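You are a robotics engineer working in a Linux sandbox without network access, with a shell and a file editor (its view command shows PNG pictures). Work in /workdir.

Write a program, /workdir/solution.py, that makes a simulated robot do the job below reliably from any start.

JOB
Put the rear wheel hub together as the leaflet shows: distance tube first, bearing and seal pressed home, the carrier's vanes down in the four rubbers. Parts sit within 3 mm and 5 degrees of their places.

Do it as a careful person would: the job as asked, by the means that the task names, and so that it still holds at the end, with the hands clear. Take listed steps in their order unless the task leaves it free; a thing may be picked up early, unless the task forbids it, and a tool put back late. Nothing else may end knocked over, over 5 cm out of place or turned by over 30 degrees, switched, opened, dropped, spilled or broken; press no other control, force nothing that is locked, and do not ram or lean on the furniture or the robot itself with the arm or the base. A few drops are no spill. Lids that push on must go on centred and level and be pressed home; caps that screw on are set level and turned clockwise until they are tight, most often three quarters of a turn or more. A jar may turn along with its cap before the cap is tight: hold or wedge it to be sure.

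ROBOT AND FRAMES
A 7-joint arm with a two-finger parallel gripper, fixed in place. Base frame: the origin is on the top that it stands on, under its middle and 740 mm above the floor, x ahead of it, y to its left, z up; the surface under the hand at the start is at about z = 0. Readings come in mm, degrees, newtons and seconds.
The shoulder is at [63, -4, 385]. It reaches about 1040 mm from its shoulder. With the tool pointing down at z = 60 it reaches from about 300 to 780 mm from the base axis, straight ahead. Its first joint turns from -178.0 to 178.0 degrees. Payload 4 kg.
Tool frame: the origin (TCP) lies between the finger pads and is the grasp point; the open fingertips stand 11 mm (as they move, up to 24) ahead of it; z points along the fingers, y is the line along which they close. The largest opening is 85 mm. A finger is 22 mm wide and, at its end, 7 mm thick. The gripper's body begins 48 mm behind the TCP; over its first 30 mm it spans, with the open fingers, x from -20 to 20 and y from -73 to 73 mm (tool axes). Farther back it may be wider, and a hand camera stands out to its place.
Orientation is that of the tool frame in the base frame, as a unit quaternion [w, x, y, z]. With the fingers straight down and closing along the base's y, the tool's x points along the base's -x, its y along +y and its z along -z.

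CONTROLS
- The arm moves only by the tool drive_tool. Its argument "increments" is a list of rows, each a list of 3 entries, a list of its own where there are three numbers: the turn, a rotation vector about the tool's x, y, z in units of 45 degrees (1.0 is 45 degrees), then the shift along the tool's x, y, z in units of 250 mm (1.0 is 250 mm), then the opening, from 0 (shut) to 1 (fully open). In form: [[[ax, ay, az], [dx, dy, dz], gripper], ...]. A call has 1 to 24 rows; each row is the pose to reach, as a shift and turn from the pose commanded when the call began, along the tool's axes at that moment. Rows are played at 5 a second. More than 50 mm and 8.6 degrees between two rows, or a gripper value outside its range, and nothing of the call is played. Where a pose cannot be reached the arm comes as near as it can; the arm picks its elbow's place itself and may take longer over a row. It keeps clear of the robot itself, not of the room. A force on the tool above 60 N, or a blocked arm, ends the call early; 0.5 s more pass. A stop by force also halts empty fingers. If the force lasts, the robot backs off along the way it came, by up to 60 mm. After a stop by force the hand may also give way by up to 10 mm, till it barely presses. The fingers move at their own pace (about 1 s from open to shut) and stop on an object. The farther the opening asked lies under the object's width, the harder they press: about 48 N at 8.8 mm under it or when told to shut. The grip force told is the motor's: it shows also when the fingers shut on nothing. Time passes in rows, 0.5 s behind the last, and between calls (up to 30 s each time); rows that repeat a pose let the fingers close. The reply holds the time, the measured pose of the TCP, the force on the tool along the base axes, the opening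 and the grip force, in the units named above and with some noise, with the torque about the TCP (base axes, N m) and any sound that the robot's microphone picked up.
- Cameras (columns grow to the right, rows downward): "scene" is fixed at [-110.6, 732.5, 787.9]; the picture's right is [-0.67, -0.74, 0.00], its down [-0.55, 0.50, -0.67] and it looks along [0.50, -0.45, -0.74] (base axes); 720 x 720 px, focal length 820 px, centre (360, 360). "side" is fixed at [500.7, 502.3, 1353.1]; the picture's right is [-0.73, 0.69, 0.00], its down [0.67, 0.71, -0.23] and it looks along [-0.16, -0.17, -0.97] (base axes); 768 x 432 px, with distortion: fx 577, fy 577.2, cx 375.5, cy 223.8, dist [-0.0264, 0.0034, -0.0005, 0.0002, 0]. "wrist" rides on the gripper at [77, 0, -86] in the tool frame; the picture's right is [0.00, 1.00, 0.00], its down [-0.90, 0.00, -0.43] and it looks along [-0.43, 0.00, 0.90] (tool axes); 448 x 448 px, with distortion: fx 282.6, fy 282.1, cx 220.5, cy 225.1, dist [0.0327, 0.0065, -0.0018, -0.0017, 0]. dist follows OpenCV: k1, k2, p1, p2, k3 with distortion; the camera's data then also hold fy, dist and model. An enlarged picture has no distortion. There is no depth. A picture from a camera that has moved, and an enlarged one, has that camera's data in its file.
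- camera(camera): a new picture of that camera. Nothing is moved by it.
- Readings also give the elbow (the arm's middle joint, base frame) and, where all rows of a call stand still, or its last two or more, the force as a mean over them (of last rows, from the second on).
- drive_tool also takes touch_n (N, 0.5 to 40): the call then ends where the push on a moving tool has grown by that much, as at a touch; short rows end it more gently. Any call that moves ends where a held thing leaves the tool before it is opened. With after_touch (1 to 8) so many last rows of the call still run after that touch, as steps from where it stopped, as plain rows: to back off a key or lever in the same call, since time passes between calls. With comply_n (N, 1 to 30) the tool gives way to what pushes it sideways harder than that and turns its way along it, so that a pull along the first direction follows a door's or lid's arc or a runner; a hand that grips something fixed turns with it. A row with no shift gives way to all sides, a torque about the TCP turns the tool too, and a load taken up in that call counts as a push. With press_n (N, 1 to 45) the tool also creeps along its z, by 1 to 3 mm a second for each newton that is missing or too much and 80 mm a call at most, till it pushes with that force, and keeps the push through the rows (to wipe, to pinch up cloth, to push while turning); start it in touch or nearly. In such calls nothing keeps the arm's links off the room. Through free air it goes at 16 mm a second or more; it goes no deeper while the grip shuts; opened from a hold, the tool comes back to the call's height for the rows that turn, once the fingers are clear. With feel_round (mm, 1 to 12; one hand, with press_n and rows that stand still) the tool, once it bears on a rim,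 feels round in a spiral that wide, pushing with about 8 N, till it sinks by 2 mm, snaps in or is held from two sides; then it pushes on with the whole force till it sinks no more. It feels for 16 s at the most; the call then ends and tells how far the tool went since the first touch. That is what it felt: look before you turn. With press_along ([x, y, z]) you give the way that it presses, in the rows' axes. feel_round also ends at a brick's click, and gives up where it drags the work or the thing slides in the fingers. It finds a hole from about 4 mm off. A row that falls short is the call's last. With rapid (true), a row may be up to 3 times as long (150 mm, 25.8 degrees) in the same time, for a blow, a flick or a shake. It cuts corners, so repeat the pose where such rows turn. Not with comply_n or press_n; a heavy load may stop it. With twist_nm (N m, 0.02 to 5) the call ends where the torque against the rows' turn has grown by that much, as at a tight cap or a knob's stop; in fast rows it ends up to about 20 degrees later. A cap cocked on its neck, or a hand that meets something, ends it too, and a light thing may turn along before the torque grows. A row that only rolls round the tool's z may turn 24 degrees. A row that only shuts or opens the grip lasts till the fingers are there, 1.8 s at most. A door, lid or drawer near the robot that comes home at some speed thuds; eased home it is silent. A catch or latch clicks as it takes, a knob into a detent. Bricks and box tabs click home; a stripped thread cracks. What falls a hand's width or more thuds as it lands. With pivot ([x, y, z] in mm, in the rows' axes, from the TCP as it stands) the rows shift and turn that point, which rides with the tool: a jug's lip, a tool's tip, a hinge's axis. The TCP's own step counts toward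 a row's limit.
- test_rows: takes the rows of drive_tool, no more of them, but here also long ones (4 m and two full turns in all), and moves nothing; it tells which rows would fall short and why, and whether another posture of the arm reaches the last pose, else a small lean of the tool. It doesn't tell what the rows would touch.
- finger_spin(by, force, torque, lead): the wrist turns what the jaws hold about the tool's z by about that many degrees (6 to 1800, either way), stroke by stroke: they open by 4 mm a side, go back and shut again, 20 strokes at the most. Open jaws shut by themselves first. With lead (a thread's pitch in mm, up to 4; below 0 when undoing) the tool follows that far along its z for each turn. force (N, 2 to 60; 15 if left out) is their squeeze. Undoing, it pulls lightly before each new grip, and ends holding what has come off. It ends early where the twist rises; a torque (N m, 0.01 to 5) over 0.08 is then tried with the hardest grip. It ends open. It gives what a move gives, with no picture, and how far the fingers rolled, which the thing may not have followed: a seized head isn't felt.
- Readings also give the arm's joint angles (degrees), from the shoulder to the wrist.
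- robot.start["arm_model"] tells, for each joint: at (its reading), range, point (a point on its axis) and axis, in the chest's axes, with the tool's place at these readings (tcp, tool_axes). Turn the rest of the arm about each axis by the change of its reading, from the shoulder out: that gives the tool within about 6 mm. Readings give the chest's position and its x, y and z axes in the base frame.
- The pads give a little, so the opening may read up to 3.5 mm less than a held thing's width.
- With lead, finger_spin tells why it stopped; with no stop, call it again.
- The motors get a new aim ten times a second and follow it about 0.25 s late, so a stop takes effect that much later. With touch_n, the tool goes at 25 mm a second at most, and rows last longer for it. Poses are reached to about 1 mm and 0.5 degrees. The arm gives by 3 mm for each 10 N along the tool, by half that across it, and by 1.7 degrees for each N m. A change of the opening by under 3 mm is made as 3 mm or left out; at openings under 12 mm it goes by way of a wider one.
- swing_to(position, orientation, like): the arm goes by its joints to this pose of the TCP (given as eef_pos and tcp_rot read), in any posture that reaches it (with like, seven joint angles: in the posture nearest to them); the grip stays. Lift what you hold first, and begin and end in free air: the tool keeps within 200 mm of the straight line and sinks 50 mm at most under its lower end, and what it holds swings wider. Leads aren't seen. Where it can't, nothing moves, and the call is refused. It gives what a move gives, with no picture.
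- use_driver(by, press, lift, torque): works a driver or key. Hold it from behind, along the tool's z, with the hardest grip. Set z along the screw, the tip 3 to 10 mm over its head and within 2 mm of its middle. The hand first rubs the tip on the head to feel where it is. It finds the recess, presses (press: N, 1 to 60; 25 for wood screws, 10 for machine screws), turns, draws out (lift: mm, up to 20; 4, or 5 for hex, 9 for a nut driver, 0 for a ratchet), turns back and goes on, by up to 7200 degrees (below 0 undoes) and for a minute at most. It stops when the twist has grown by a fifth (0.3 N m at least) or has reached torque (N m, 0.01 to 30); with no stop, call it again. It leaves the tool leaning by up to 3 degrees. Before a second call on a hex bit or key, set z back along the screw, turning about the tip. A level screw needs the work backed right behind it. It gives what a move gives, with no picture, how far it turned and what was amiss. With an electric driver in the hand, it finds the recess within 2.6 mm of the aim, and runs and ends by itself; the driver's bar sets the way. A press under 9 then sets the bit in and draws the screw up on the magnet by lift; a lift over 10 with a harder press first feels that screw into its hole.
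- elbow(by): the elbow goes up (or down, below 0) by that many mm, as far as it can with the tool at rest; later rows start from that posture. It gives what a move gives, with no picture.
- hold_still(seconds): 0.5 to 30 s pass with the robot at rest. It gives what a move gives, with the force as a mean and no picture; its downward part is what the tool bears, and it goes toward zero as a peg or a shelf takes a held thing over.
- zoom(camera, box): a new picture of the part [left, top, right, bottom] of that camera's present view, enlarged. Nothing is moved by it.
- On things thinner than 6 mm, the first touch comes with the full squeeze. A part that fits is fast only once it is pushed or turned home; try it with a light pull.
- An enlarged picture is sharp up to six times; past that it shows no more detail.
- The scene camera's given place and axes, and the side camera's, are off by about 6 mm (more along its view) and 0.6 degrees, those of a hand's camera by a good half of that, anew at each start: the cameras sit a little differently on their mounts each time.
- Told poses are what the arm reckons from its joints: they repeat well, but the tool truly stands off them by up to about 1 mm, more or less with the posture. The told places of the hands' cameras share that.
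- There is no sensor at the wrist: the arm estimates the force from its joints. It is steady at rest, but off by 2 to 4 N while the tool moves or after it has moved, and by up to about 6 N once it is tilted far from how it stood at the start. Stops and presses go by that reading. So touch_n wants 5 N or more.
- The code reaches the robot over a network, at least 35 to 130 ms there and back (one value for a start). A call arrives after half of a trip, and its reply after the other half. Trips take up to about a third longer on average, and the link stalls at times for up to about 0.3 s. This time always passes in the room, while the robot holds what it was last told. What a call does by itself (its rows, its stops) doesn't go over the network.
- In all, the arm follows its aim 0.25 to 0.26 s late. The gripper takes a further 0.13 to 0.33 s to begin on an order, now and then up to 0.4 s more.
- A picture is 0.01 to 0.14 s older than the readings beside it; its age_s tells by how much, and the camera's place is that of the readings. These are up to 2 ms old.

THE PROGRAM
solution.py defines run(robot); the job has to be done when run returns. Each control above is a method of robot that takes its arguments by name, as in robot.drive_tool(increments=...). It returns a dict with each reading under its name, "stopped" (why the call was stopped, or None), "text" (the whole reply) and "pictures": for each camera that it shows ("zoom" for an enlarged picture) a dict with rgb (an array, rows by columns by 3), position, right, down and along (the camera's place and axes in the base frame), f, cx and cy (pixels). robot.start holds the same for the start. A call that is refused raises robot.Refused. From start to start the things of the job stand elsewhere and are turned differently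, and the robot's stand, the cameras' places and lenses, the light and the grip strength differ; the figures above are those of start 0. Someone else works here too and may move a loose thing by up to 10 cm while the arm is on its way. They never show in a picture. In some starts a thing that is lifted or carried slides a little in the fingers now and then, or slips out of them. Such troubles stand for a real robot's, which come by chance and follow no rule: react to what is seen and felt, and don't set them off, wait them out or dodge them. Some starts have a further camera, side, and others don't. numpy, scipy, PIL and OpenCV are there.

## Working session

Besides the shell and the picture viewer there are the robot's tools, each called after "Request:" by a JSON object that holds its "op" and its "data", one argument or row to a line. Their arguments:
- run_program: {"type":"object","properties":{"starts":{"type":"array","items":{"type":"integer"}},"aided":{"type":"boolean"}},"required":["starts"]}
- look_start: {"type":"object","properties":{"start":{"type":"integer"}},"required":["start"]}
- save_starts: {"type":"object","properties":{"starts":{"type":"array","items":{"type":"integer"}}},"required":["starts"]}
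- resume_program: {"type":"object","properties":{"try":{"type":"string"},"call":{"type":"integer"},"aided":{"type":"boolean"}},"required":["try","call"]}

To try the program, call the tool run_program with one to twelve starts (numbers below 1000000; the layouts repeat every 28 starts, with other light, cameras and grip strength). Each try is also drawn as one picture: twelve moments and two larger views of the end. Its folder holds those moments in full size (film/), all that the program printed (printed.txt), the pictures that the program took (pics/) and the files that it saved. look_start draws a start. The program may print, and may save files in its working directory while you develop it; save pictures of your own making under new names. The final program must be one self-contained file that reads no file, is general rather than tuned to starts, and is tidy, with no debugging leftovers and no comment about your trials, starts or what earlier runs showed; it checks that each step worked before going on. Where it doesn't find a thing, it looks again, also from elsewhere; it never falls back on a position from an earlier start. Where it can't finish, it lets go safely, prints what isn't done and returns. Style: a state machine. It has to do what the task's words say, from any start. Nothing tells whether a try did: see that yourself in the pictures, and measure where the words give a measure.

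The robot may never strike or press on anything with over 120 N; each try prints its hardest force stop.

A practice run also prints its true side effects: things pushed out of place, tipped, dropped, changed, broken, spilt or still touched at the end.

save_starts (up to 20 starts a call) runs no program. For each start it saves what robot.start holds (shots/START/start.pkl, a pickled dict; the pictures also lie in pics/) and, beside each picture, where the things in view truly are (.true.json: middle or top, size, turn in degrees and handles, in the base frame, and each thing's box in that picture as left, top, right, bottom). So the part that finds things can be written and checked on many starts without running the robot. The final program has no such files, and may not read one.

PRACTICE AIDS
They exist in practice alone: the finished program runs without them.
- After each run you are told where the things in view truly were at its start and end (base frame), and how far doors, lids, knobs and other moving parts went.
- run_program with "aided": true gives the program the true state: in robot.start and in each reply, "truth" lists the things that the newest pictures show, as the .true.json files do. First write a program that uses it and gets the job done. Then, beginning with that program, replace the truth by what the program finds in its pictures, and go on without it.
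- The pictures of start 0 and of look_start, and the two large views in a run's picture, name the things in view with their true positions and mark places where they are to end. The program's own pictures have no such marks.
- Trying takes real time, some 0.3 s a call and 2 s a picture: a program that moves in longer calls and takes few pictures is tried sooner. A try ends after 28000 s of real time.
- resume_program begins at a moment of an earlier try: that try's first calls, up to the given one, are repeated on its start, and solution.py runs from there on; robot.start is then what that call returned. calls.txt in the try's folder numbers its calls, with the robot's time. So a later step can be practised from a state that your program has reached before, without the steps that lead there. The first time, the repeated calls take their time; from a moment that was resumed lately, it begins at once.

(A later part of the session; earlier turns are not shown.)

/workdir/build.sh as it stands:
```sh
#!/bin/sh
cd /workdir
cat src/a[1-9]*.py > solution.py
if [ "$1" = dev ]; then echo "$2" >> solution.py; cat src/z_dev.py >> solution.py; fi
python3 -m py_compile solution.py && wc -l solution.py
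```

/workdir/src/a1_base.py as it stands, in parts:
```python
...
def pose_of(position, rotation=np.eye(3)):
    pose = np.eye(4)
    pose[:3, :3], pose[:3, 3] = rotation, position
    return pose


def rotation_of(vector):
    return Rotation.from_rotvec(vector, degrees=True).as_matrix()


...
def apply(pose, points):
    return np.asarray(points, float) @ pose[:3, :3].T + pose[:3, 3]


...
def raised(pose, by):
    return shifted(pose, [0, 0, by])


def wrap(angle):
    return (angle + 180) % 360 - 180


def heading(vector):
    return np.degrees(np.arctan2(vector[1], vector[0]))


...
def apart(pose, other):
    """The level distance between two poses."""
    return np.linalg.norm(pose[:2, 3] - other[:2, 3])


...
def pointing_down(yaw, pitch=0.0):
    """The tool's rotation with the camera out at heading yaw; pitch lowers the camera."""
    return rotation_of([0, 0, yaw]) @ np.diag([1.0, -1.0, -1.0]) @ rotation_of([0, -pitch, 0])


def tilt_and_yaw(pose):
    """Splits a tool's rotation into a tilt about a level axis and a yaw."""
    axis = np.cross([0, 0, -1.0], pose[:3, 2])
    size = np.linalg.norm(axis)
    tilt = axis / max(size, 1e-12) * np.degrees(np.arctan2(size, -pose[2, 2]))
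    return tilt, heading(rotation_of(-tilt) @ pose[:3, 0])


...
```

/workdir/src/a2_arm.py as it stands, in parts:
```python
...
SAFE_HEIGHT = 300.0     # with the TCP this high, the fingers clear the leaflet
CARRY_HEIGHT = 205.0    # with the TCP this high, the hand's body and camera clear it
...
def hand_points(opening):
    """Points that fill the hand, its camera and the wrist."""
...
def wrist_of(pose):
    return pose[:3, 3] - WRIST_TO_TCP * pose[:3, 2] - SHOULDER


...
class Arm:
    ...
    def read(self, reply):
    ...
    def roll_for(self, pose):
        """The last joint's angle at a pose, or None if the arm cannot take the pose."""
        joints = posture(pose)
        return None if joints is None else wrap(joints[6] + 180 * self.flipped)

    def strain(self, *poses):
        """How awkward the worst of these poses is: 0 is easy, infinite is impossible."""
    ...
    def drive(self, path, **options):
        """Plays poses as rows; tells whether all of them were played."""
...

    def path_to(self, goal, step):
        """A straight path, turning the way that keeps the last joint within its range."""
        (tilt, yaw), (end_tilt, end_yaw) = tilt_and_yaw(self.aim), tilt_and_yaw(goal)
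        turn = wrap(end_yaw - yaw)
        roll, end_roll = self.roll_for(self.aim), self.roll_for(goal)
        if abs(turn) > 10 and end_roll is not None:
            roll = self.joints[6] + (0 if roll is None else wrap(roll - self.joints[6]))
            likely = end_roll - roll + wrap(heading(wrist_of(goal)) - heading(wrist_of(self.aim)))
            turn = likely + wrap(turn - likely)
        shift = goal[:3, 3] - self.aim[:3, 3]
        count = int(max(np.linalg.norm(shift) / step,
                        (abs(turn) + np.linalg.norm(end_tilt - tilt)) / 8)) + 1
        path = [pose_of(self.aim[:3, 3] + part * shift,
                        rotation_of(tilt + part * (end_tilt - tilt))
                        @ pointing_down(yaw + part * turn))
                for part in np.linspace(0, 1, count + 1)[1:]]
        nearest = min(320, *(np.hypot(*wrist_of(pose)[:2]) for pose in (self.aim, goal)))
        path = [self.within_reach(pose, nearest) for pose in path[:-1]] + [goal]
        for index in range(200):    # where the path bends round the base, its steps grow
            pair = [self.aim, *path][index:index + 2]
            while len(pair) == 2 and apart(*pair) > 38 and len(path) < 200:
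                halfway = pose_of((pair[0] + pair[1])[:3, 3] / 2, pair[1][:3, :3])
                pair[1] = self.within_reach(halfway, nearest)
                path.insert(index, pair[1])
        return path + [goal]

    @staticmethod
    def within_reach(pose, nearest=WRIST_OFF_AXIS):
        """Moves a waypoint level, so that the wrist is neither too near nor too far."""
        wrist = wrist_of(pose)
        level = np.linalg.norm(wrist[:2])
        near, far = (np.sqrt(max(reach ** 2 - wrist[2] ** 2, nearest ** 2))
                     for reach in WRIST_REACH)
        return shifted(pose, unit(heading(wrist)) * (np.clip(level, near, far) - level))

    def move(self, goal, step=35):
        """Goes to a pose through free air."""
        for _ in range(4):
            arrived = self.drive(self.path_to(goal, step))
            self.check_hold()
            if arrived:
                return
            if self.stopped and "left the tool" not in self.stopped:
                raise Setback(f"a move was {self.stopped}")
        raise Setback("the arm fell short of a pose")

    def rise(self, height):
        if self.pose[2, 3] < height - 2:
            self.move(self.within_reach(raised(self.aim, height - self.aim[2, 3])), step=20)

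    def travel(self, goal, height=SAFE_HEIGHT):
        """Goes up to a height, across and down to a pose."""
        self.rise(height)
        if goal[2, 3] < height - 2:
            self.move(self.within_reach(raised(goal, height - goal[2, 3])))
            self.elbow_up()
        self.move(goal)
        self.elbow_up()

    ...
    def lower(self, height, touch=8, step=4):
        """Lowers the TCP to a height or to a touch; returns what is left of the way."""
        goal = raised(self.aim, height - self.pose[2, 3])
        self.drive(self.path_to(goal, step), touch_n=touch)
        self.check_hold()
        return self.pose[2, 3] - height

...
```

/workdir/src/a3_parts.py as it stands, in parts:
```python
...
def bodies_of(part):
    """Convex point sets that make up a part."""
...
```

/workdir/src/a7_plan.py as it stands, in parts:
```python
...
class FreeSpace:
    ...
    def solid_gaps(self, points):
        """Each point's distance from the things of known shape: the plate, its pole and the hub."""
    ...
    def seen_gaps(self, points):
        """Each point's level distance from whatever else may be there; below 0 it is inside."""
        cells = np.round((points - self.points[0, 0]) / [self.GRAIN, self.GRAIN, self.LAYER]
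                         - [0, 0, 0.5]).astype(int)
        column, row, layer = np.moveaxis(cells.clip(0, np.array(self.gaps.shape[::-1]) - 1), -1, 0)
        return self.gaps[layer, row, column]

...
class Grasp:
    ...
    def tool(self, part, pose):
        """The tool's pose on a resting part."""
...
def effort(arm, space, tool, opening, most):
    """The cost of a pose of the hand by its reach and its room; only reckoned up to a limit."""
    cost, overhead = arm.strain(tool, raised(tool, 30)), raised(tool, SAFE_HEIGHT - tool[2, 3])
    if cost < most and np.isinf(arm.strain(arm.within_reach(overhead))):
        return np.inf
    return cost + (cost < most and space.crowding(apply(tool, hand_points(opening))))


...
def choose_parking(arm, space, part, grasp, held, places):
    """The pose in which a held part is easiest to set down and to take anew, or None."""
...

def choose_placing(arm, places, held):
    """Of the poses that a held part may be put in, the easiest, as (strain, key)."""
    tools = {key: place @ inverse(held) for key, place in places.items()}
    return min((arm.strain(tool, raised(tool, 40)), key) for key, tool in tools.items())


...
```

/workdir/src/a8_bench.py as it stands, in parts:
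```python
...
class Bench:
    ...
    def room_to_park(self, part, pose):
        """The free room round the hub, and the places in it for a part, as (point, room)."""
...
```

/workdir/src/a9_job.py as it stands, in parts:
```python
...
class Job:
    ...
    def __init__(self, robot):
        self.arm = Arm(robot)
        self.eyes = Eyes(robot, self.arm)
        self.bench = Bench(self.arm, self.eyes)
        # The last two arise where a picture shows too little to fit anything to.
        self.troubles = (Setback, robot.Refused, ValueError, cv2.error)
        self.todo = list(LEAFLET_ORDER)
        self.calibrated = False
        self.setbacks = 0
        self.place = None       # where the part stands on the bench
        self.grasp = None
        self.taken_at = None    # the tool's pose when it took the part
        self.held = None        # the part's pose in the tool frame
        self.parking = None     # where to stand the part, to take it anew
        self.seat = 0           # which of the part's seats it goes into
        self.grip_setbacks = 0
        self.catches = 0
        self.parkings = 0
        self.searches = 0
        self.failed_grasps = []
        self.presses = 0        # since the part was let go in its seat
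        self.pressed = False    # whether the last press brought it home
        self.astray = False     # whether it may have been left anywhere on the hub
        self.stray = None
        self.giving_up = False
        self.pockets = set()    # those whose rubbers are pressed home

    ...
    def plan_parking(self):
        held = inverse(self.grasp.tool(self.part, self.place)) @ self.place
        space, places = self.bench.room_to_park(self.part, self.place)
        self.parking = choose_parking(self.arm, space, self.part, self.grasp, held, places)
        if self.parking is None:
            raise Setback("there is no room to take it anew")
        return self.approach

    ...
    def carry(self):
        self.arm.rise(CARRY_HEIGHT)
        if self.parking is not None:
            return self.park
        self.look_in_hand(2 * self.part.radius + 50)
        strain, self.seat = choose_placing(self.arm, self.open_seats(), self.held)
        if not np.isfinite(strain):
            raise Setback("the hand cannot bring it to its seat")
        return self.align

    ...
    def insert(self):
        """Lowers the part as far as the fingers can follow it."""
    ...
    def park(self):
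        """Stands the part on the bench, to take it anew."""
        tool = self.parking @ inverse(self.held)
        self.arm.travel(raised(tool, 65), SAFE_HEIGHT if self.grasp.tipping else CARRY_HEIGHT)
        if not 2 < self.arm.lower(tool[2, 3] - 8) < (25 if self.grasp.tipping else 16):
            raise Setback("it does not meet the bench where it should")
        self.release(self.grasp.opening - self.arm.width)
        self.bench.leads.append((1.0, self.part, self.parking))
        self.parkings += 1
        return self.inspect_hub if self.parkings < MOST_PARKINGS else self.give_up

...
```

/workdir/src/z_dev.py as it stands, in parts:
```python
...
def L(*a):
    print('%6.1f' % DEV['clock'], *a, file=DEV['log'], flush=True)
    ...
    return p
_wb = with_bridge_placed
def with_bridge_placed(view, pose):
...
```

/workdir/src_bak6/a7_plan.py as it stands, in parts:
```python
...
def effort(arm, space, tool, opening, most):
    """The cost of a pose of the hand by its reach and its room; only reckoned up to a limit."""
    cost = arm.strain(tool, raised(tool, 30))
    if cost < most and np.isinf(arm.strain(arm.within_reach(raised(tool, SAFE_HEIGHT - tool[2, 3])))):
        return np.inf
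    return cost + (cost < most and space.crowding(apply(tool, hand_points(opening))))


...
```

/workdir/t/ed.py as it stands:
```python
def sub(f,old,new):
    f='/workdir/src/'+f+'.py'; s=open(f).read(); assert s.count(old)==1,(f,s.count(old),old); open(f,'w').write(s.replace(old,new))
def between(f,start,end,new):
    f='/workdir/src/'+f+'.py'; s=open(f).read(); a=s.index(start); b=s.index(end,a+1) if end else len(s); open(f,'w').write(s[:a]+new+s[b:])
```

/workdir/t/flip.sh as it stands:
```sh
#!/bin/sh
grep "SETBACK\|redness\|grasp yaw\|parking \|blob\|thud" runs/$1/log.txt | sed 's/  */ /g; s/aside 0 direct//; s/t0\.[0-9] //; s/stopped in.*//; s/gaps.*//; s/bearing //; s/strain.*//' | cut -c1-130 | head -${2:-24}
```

Request:
{"op": "run_program", "data": {
  "starts": [0,3,4,6],
  "aided": true
}}

```text
start 0: the program ran to its end; ended at 381 s after 232 calls; force stops 0; side effects: none; picture: runs/051_start0/film.png
truly, at the start (base frame, mm): rear wheel hub middle [299.0, 231.0, 39.0], turned -96.0 degrees; long distance tube middle [144.0, 176.0, 28.0], turned 48.0 degrees; sprocket carrier middle [112.0, 306.0, 27.0], turned 6.0 degrees; gold axle collar middle [577.0, 142.0, 13.0], turned -50.0 degrees; black damper rubber middle [367.0, 379.0, 14.0], turned -15.0 degrees; black damper rubber middle [294.0, 82.0, 14.0], turned 77.0 degrees; black damper rubber middle [492.0, 261.0, 14.0], turned -90.0 degrees; black damper rubber middle [549.0, 347.0, 14.0], turned 28.0 degrees; wheel bearing middle [432.0, 354.0, 6.0], turned 5.0 degrees; brown dust seal middle [259.0, 386.0, 5.0], turned -133.0 degrees
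truly, at the end (base frame, mm): rear wheel hub middle [299.0, 231.0, 39.0], turned -96.0 degrees; long distance tube middle [144.0, 176.0, 28.0], turned 48.0 degrees; sprocket carrier middle [112.0, 306.0, 27.0], turned 6.0 degrees; gold axle collar middle [577.0, 142.0, 13.0], turned -50.0 degrees; black damper rubber middle [367.0, 379.0, 14.0], turned -15.0 degrees; black damper rubber middle [294.0, 82.0, 14.0], turned 77.0 degrees; black damper rubber middle [492.0, 261.0, 14.0], turned -90.0 degrees; black damper rubber middle [549.0, 347.0, 14.0], turned 28.0 degrees; wheel bearing middle [299.0, 231.0, 76.0], turned -134.0 degrees; brown dust seal middle [259.0, 386.0, 5.0], turned -133.0 degrees; leaflet middle [360.0, -87.0, 133.0], turned -180.0 degrees
Not done: sprocket carrier.
clock 380 calls 232 pics 63 real 347

start 3: the program ran to its end; ended at 390 s after 258 calls; force stops 0; side effects: none; picture: runs/051_start3/film.png
truly, at the start (base frame, mm): rear wheel hub middle [482.0, 200.0, 39.0], turned -172.0 degrees; long distance tube middle [335.0, 317.0, 28.0], turned 41.0 degrees; sprocket carrier middle [191.0, 208.0, 27.0], turned -9.0 degrees; gold axle collar middle [45.0, 328.0, 13.0], turned 167.0 degrees; black damper rubber middle [645.0, 155.0, 14.0], turned 104.0 degrees; black damper rubber middle [394.0, 370.0, 14.0], turned 162.0 degrees; black damper rubber middle [335.0, 172.0, 14.0], turned 24.0 degrees; black damper rubber middle [484.0, 376.0, 14.0], turned 16.0 degrees; wheel bearing middle [298.0, 395.0, 6.0], turned -95.0 degrees; brown dust seal middle [44.0, 239.0, 5.0], turned -171.0 degrees
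truly, at the end (base frame, mm): rear wheel hub middle [482.0, 200.0, 39.0], turned -172.0 degrees; long distance tube middle [335.0, 317.0, 28.0], turned 41.0 degrees; sprocket carrier middle [191.0, 208.0, 27.0], turned -9.0 degrees; gold axle collar middle [45.0, 328.0, 13.0], turned 167.0 degrees; black damper rubber middle [645.0, 155.0, 14.0], turned 104.0 degrees; black damper rubber middle [394.0, 370.0, 14.0], turned 162.0 degrees; black damper rubber middle [335.0, 172.0, 14.0], turned 24.0 degrees; black damper rubber middle [484.0, 376.0, 14.0], turned 16.0 degrees; wheel bearing middle [482.0, 200.0, 76.0], turned -80.0 degrees; brown dust seal middle [44.0, 239.0, 5.0], turned -171.0 degrees; leaflet middle [392.0, -73.0, 133.0], turned -175.0 degrees
Not done: sprocket carrier.
clock 390 calls 258 pics 64 real 357

start 4: the program ran to its end; ended at 298 s after 185 calls; force stops 0; side effects: none; picture: runs/051_start4/film.png
truly, at the start (base frame, mm): rear wheel hub middle [426.0, -270.0, 39.0], turned -172.0 degrees; long distance tube middle [725.0, -388.0, 28.0], turned -180.0 degrees; sprocket carrier middle [665.0, -177.0, 27.0], turned -37.0 degrees; gold axle collar middle [80.0, -192.0, 13.0], turned -5.0 degrees; black damper rubber middle [252.0, -243.0, 14.0], turned -72.0 degrees; black damper rubber middle [369.0, -417.0, 14.0], turned -85.0 degrees; black damper rubber middle [100.0, -258.0, 14.0], turned 71.0 degrees; black damper rubber middle [347.0, -117.0, 14.0], turned 164.0 degrees; wheel bearing middle [508.0, -415.0, 6.0], turned 61.0 degrees; brown dust seal middle [575.0, -389.0, 5.0], turned -11.0 degrees
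truly, at the end (base frame, mm): rear wheel hub middle [426.0, -270.0, 39.0], turned -172.0 degrees; long distance tube middle [725.0, -388.0, 28.0], turned -180.0 degrees; sprocket carrier middle [665.0, -177.0, 27.0], turned -37.0 degrees; gold axle collar middle [80.0, -192.0, 13.0], turned -5.0 degrees; black damper rubber middle [252.0, -243.0, 14.0], turned -72.0 degrees; black damper rubber middle [369.0, -417.0, 14.0], turned -85.0 degrees; black damper rubber middle [100.0, -258.0, 14.0], turned 71.0 degrees; black damper rubber middle [347.0, -117.0, 14.0], turned 164.0 degrees; wheel bearing middle [426.0, -270.0, 76.0], turned 43.0 degrees; brown dust seal middle [575.0, -389.0, 5.0], turned -11.0 degrees; leaflet middle [457.0, 76.0, 133.0], turned -10.0 degrees
Not done: sprocket carrier.
clock 298 calls 185 pics 48 real 262

start 6: the program ran to its end; ended at 343 s after 216 calls; force stops 0; side effects: none; picture: runs/051_start6/film.png
truly, at the start (base frame, mm): rear wheel hub middle [452.0, 167.0, 39.0], turned 35.0 degrees; long distance tube middle [643.0, 165.0, 28.0], turned -109.0 degrees; sprocket carrier middle [612.0, 392.0, 27.0], turned -42.0 degrees; gold axle collar middle [295.0, -172.0, 13.0], turned 97.0 degrees; black damper rubber middle [310.0, 48.0, 14.0], turned -157.0 degrees; black damper rubber middle [427.0, -104.0, 14.0], turned -172.0 degrees; black damper rubber middle [468.0, -38.0, 14.0], turned 43.0 degrees; black damper rubber middle [343.0, -124.0, 14.0], turned 43.0 degrees; wheel bearing middle [630.0, 236.0, 6.0], turned -16.0 degrees; brown dust seal middle [601.0, 128.0, 5.0], turned 135.0 degrees; leaflet middle [235.0, 303.0, 133.0], turned 57.0 degrees
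truly, at the end (base frame, mm): rear wheel hub middle [452.0, 167.0, 39.0], turned 35.0 degrees; long distance tube middle [643.0, 165.0, 28.0], turned -109.0 degrees; sprocket carrier middle [612.0, 392.0, 27.0], turned -42.0 degrees; gold axle collar middle [295.0, -172.0, 13.0], turned 97.0 degrees; black damper rubber middle [310.0, 48.0, 14.0], turned -157.0 degrees; black damper rubber middle [427.0, -104.0, 14.0], turned -172.0 degrees; black damper rubber middle [468.0, -38.0, 14.0], turned 43.0 degrees; black damper rubber middle [343.0, -124.0, 14.0], turned 43.0 degrees; wheel bearing middle [452.0, 167.0, 76.0], turned 12.0 degrees; brown dust seal middle [601.0, 128.0, 5.0], turned 135.0 degrees; leaflet middle [235.0, 303.0, 133.0], turned 57.0 degrees
Not done: sprocket carrier.
clock 342 calls 216 pics 56 real 309
```

```bash
cd /workdir && cat > /tmp/e.py <<'EOF'
exec(open('/workdir/t/ed.py').read())
between('a2_arm', '    def path_to(self', '    @staticmethod', '''    def path(self, start, goal, step):
        """A straight path, turning the way that keeps the last joint within its range."""
        (tilt, yaw), (end_tilt, end_yaw) = tilt_and_yaw(start), tilt_and_yaw(goal)
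        turn = wrap(end_yaw - yaw)
        roll, end_roll = self.roll_for(start), self.roll_for(goal)
        if abs(turn) > 10 and end_roll is not None:
            roll = self.joints[6] + (0 if roll is None else wrap(roll - self.joints[6]))
            likely = end_roll - roll + wrap(heading(wrist_of(goal)) - heading(wrist_of(start)))
            turn = likely + wrap(turn - likely)
        shift = goal[:3, 3] - start[:3, 3]
        count = int(max(np.linalg.norm(shift) / step,
                        (abs(turn) + np.linalg.norm(end_tilt - tilt)) / 8)) + 1
        path = [pose_of(start[:3, 3] + part * shift,
                        rotation_of(tilt + part * (end_tilt - tilt))
                        @ pointing_down(yaw + part * turn))
                for part in np.linspace(0, 1, count + 1)[1:]]
        nearest = min(320, *(np.hypot(*wrist_of(pose)[:2]) for pose in (start, goal)))
        path = [self.within_reach(pose, nearest) for pose in path[:-1]] + [goal]
        for index in range(200):    # where the path bends round the base, its steps grow
            pair = [start, *path][index:index + 2]
            while len(pair) == 2 and apart(*pair) > 38 and len(path) < 200:
                halfway = pose_of((pair[0] + pair[1])[:3, 3] / 2, pair[1][:3, :3])
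                pair[1] = self.within_reach(halfway, nearest)
                path.insert(index, pair[1])
        return path + [goal]

    def at_height(self, pose, height):
        return self.within_reach(raised(pose, height - pose[2, 3]))

''')
sub('a2_arm', 'self.drive(self.path_to(goal, step))', 'self.drive(self.path(self.aim, goal, step))')
sub('a2_arm', 'self.drive(self.path_to(goal, step), touch_n', 'self.drive(self.path(self.aim, goal, step), touch_n')
sub('a2_arm', 'self.move(self.within_reach(raised(self.aim, height - self.aim[2, 3])), step=20)', 'self.move(self.at_height(self.aim, height), step=20)')
sub('a2_arm', 'self.move(self.within_reach(raised(goal, height - goal[2, 3])))', 'self.move(self.at_height(goal, height))')
sub('a7_plan', '''    cost, overhead = arm.strain(tool, raised(tool, 30)), raised(tool, SAFE_HEIGHT - tool[2, 3])
    if cost < most and np.isinf(arm.strain(arm.within_reach(overhead))):
''', '''    cost = arm.strain(tool, raised(tool, 30))
    if cost < most and np.isinf(arm.strain(arm.at_height(tool, SAFE_HEIGHT))):
''')
sub('a7_plan', '''def choose_placing(''', '''def choose_height(arm, space, part, held, goal, most):
    """The lowest height at which the hand and its part are seen to have a free way to a pose."""
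    points = np.concatenate([hand_points(arm.width), apply(held, np.concatenate(bodies_of(part)))])
    for height in range(120, int(most), 20):
        path = arm.path(arm.at_height(arm.aim, height), arm.at_height(goal, height), 15)
        swept = np.concatenate([apply(pose, points) for pose in path])
        if min(space.seen_gaps(swept - [0, 0, 15]).min(), space.solid_gaps(swept).min()) > 20:
            return height
    return most


def choose_placing(''')
sub('a9_job', '''        self.seat = 0 ''', '''        self.space = None       # the free room on the way there
        self.seat = 0 ''')
sub('a9_job', '''        space, places = self.bench.room_to_park(self.part, self.place)
        self.parking = choose_parking(self.arm, space, self.part, self.grasp, held, places)
''', '''        self.space, places = self.bench.room_to_park(self.part, self.place)
        self.parking = choose_parking(self.arm, self.space, self.part, self.grasp, held, places)
''')
sub('a9_job', '''        self.arm.rise(CARRY_HEIGHT)
        if self.parking is not None:
            return self.park
''', '''        if self.parking is not None:
            return self.park
        self.arm.rise(CARRY_HEIGHT)
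''')
sub('a9_job', '''        self.arm.travel(raised(tool, 65), SAFE_HEIGHT if self.grasp.tipping else CARRY_HEIGHT)
''', '''        height = choose_height(self.arm, self.space, self.part, self.held, tool,
                               SAFE_HEIGHT if self.grasp.tipping else CARRY_HEIGHT)
        self.arm.travel(raised(tool, 65), height)
''')
sub('z_dev', '''_wb = with''', '''_ch = choose_height
def choose_height(*a):
    t0 = time.time(); h = _ch(*a); L('   height', h, 'of', a[-1], 't%.1f' % (time.time() - t0)); return h
_wb = with''')
EOF
python3 /tmp/e.py && grep -n "path_to" src/*.py; ./build.sh dev "FLIP=1" && awk 'length>100{print FILENAME": "FNR}' src/a*.py
```

```text
2119 solution.py
```

Request:
{"op": "run_program", "data": {
  "starts": [1,2,19,26],
  "aided": true
}}

```text
start 1: the program ran to its end; ended at 350 s after 219 calls; force stops 0; side effects: none; picture: runs/052_start1/film.png
truly, at the start (base frame, mm): rear wheel hub middle [422.0, -293.0, 39.0], turned -27.0 degrees; long distance tube middle [435.0, -433.0, 28.0], turned 104.0 degrees; sprocket carrier middle [785.0, -185.0, 27.0], turned -19.0 degrees; gold axle collar middle [608.0, -374.0, 13.0], turned -145.0 degrees; black damper rubber middle [410.0, -149.0, 14.0], turned 108.0 degrees; black damper rubber middle [134.0, -192.0, 14.0], turned -30.0 degrees; black damper rubber middle [254.0, -200.0, 14.0], turned -63.0 degrees; black damper rubber middle [209.0, -322.0, 14.0], turned 136.0 degrees; wheel bearing middle [572.0, -243.0, 6.0], turned 91.0 degrees; brown dust seal middle [705.0, -329.0, 5.0], turned -29.0 degrees
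truly, at the end (base frame, mm): rear wheel hub middle [422.0, -293.0, 39.0], turned -27.0 degrees; long distance tube middle [435.0, -433.0, 28.0], turned 104.0 degrees; sprocket carrier middle [785.0, -185.0, 27.0], turned -19.0 degrees; gold axle collar middle [608.0, -374.0, 13.0], turned -145.0 degrees; black damper rubber middle [410.0, -149.0, 14.0], turned 108.0 degrees; black damper rubber middle [134.0, -192.0, 14.0], turned -30.0 degrees; black damper rubber middle [254.0, -200.0, 14.0], turned -63.0 degrees; black damper rubber middle [209.0, -322.0, 14.0], turned 136.0 degrees; wheel bearing middle [422.0, -293.0, 76.0], turned -138.0 degrees; brown dust seal middle [705.0, -329.0, 5.0], turned -29.0 degrees; leaflet middle [407.0, 54.0, 133.0], turned 1.0 degrees
Not done: sprocket carrier.
clock 350 calls 219 pics 56 real 297

start 2: the program ran to its end; ended at 337 s after 220 calls; force stops 0; side effects: none; picture: runs/052_start2/film.png
truly, at the start (base frame, mm): rear wheel hub middle [443.0, 166.0, 39.0], turned 165.0 degrees; long distance tube middle [728.0, 206.0, 28.0], turned 126.0 degrees; sprocket carrier middle [627.0, 332.0, 27.0], turned -170.0 degrees; gold axle collar middle [529.0, -44.0, 13.0], turned 54.0 degrees; black damper rubber middle [383.0, -52.0, 14.0], turned -2.0 degrees; black damper rubber middle [296.0, -172.0, 14.0], turned -144.0 degrees; black damper rubber middle [467.0, -86.0, 14.0], turned -42.0 degrees; black damper rubber middle [291.0, 61.0, 14.0], turned 135.0 degrees; wheel bearing middle [618.0, 84.0, 6.0], turned 108.0 degrees; brown dust seal middle [802.0, 257.0, 5.0], turned 47.0 degrees; leaflet middle [242.0, 348.0, 133.0], turned 53.0 degrees
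truly, at the end (base frame, mm): rear wheel hub middle [443.0, 166.0, 39.0], turned 165.0 degrees; long distance tube middle [728.0, 206.0, 28.0], turned 126.0 degrees; sprocket carrier middle [627.0, 332.0, 27.0], turned -170.0 degrees; gold axle collar middle [529.0, -44.0, 13.0], turned 54.0 degrees; black damper rubber middle [383.0, -52.0, 14.0], turned -2.0 degrees; black damper rubber middle [296.0, -172.0, 14.0], turned -144.0 degrees; black damper rubber middle [467.0, -86.0, 14.0], turned -42.0 degrees; black damper rubber middle [291.0, 61.0, 14.0], turned 135.0 degrees; wheel bearing middle [443.0, 166.0, 76.0], turned 105.0 degrees; brown dust seal middle [802.0, 257.0, 5.0], turned 47.0 degrees; leaflet middle [242.0, 348.0, 133.0], turned 53.0 degrees
Not done: sprocket carrier.
clock 337 calls 220 pics 57 real 287

start 19: the program ran to its end; ended at 345 s after 208 calls; force stops 0; side effects: none; picture: runs/052_start19/film.png
truly, at the start (base frame, mm): rear wheel hub middle [159.0, 407.0, 39.0], turned 89.0 degrees; long distance tube middle [274.0, 326.0, 28.0], turned 178.0 degrees; sprocket carrier middle [159.0, 585.0, 27.0], turned -178.0 degrees; gold axle collar middle [349.0, 405.0, 13.0], turned 38.0 degrees; black damper rubber middle [293.0, 238.0, 14.0], turned -42.0 degrees; black damper rubber middle [193.0, 24.0, 14.0], turned 94.0 degrees; black damper rubber middle [119.0, 238.0, 14.0], turned 88.0 degrees; black damper rubber middle [183.0, 159.0, 14.0], turned -121.0 degrees; wheel bearing middle [289.0, 544.0, 6.0], turned -91.0 degrees; brown dust seal middle [196.0, 765.0, 5.0], turned -80.0 degrees; leaflet middle [-83.0, 485.0, 133.0], turned 104.0 degrees
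truly, at the end (base frame, mm): rear wheel hub middle [159.0, 407.0, 39.0], turned 89.0 degrees; long distance tube middle [274.0, 326.0, 28.0], turned 178.0 degrees; sprocket carrier middle [159.0, 585.0, 27.0], turned -178.0 degrees; gold axle collar middle [349.0, 405.0, 13.0], turned 38.0 degrees; black damper rubber middle [293.0, 238.0, 14.0], turned -42.0 degrees; black damper rubber middle [193.0, 24.0, 14.0], turned 94.0 degrees; black damper rubber middle [119.0, 238.0, 14.0], turned 88.0 degrees; black damper rubber middle [183.0, 159.0, 14.0], turned -121.0 degrees; wheel bearing middle [159.0, 407.0, 76.0], turned -68.0 degrees; brown dust seal middle [196.0, 765.0, 5.0], turned -80.0 degrees; leaflet middle [-83.0, 485.0, 133.0], turned 104.0 degrees
Not done: sprocket carrier.
clock 345 calls 208 pics 56 real 295

start 26: the program ran to its end; ended at 320 s after 212 calls; force stops 0; side effects: none; picture: runs/052_start26/film.png
truly, at the start (base frame, mm): rear wheel hub middle [266.0, 458.0, 39.0], turned 81.0 degrees; long distance tube middle [244.0, 592.0, 28.0], turned -131.0 degrees; sprocket carrier middle [266.0, 697.0, 27.0], turned 2.0 degrees; gold axle collar middle [266.0, 334.0, 13.0], turned -77.0 degrees; black damper rubber middle [351.0, 251.0, 14.0], turned 75.0 degrees; black damper rubber middle [145.0, 276.0, 14.0], turned -152.0 degrees; black damper rubber middle [383.0, 97.0, 14.0], turned 2.0 degrees; black damper rubber middle [256.0, 222.0, 14.0], turned 63.0 degrees; wheel bearing middle [390.0, 365.0, 6.0], turned 95.0 degrees; brown dust seal middle [411.0, 543.0, 5.0], turned -81.0 degrees
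truly, at the end (base frame, mm): rear wheel hub middle [266.0, 458.0, 39.0], turned 81.0 degrees; long distance tube middle [244.0, 592.0, 28.0], turned -131.0 degrees; sprocket carrier middle [266.0, 697.0, 27.0], turned 2.0 degrees; gold axle collar middle [266.0, 334.0, 13.0], turned -77.0 degrees; black damper rubber middle [351.0, 251.0, 14.0], turned 75.0 degrees; black damper rubber middle [145.0, 276.0, 14.0], turned -152.0 degrees; black damper rubber middle [383.0, 97.0, 14.0], turned 2.0 degrees; black damper rubber middle [256.0, 222.0, 14.0], turned 63.0 degrees; wheel bearing middle [266.0, 458.0, 76.0], turned 104.0 degrees; brown dust seal middle [411.0, 543.0, 5.0], turned -81.0 degrees; leaflet middle [-51.0, 562.0, 133.0], turned 91.0 degrees
Not done: sprocket carrier.
clock 320 calls 212 pics 56 real 282
```

```bash
cd /workdir && for s in 1 2 19 26; do grep -h "height\|SETBACK\|redness\|SHORT" runs/052_start$s/log.txt | sed 's/  */ /g; s/err.*tilt/tilt/' | cut -c1-70 | tr '\n' ';'; echo; done; grep -h "redness" runs/051*/log.txt | sed 's/  */ /g; s/err.*tilt/tilt/' | tr '\n' ';'; ./build.sh dev
```

```text
 55.9 redness 0.18 tilt 0; 83.7 height 240 of 300.0 t0.0; 147.5 height 120 of 300.0 t0.0; 175.1 redness -0.39 ; 207.3 height 120 of 300.0 t0.0; 267.2 height 120 of 300.0 t0.0; 293.8 redness 0.07 tilt 0;
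 51.0 redness 0.17 tilt 0; 82.0 height 200 of 300.0 t0.0; 142.0 height 120 of 300.0 t0.0; 169.6 redness -0.32 ; 195.7 height 120 of 300.0 t0.0; 253.1 height 120 of 300.0 t0.0; 280.0 redness 0.14 tilt 0;
 53.2 redness 0.16 tilt 0; 80.1 height 200 of 300.0 t0.0; 139.7 height 120 of 300.0 t0.0; 168.1 redness -0.32 ; 200.4 height 200 of 300.0 t0.0; 259.5 height 120 of 300.0 t0.0; 288.5 redness 0.04 tilt 0;
 44.2 redness 0.03 tilt 0; 71.5 height 120 of 300.0 t0.0; 134.1 height 120 of 300.0 t0.0; 157.9 redness -0.27 tilt 180; 185.3 height 120 of 300.0 t0.0; 242.4 height 220 of 300.0 t0.1; 268.9 redness 0.18 tilt 0;
 47.2 redness 0.04 tilt 0; 206.2 redness -0.54 ; 333.8 redness 0.08 tilt 0; 52.0 redness 0.09 tilt 0; 175.6 redness -0.55 ; 338.0 redness 0.07 tilt 0; 53.7 redness 0.06 tilt 0; 173.8 redness -0.57 tilt 161; 239.0 redness 0.15 tilt 0; 50.3 redness 0.09 tilt 0; 174.0 redness -0.50 tilt 180; 288.9 redness 0.11 tilt 0;2119 solution.py
```

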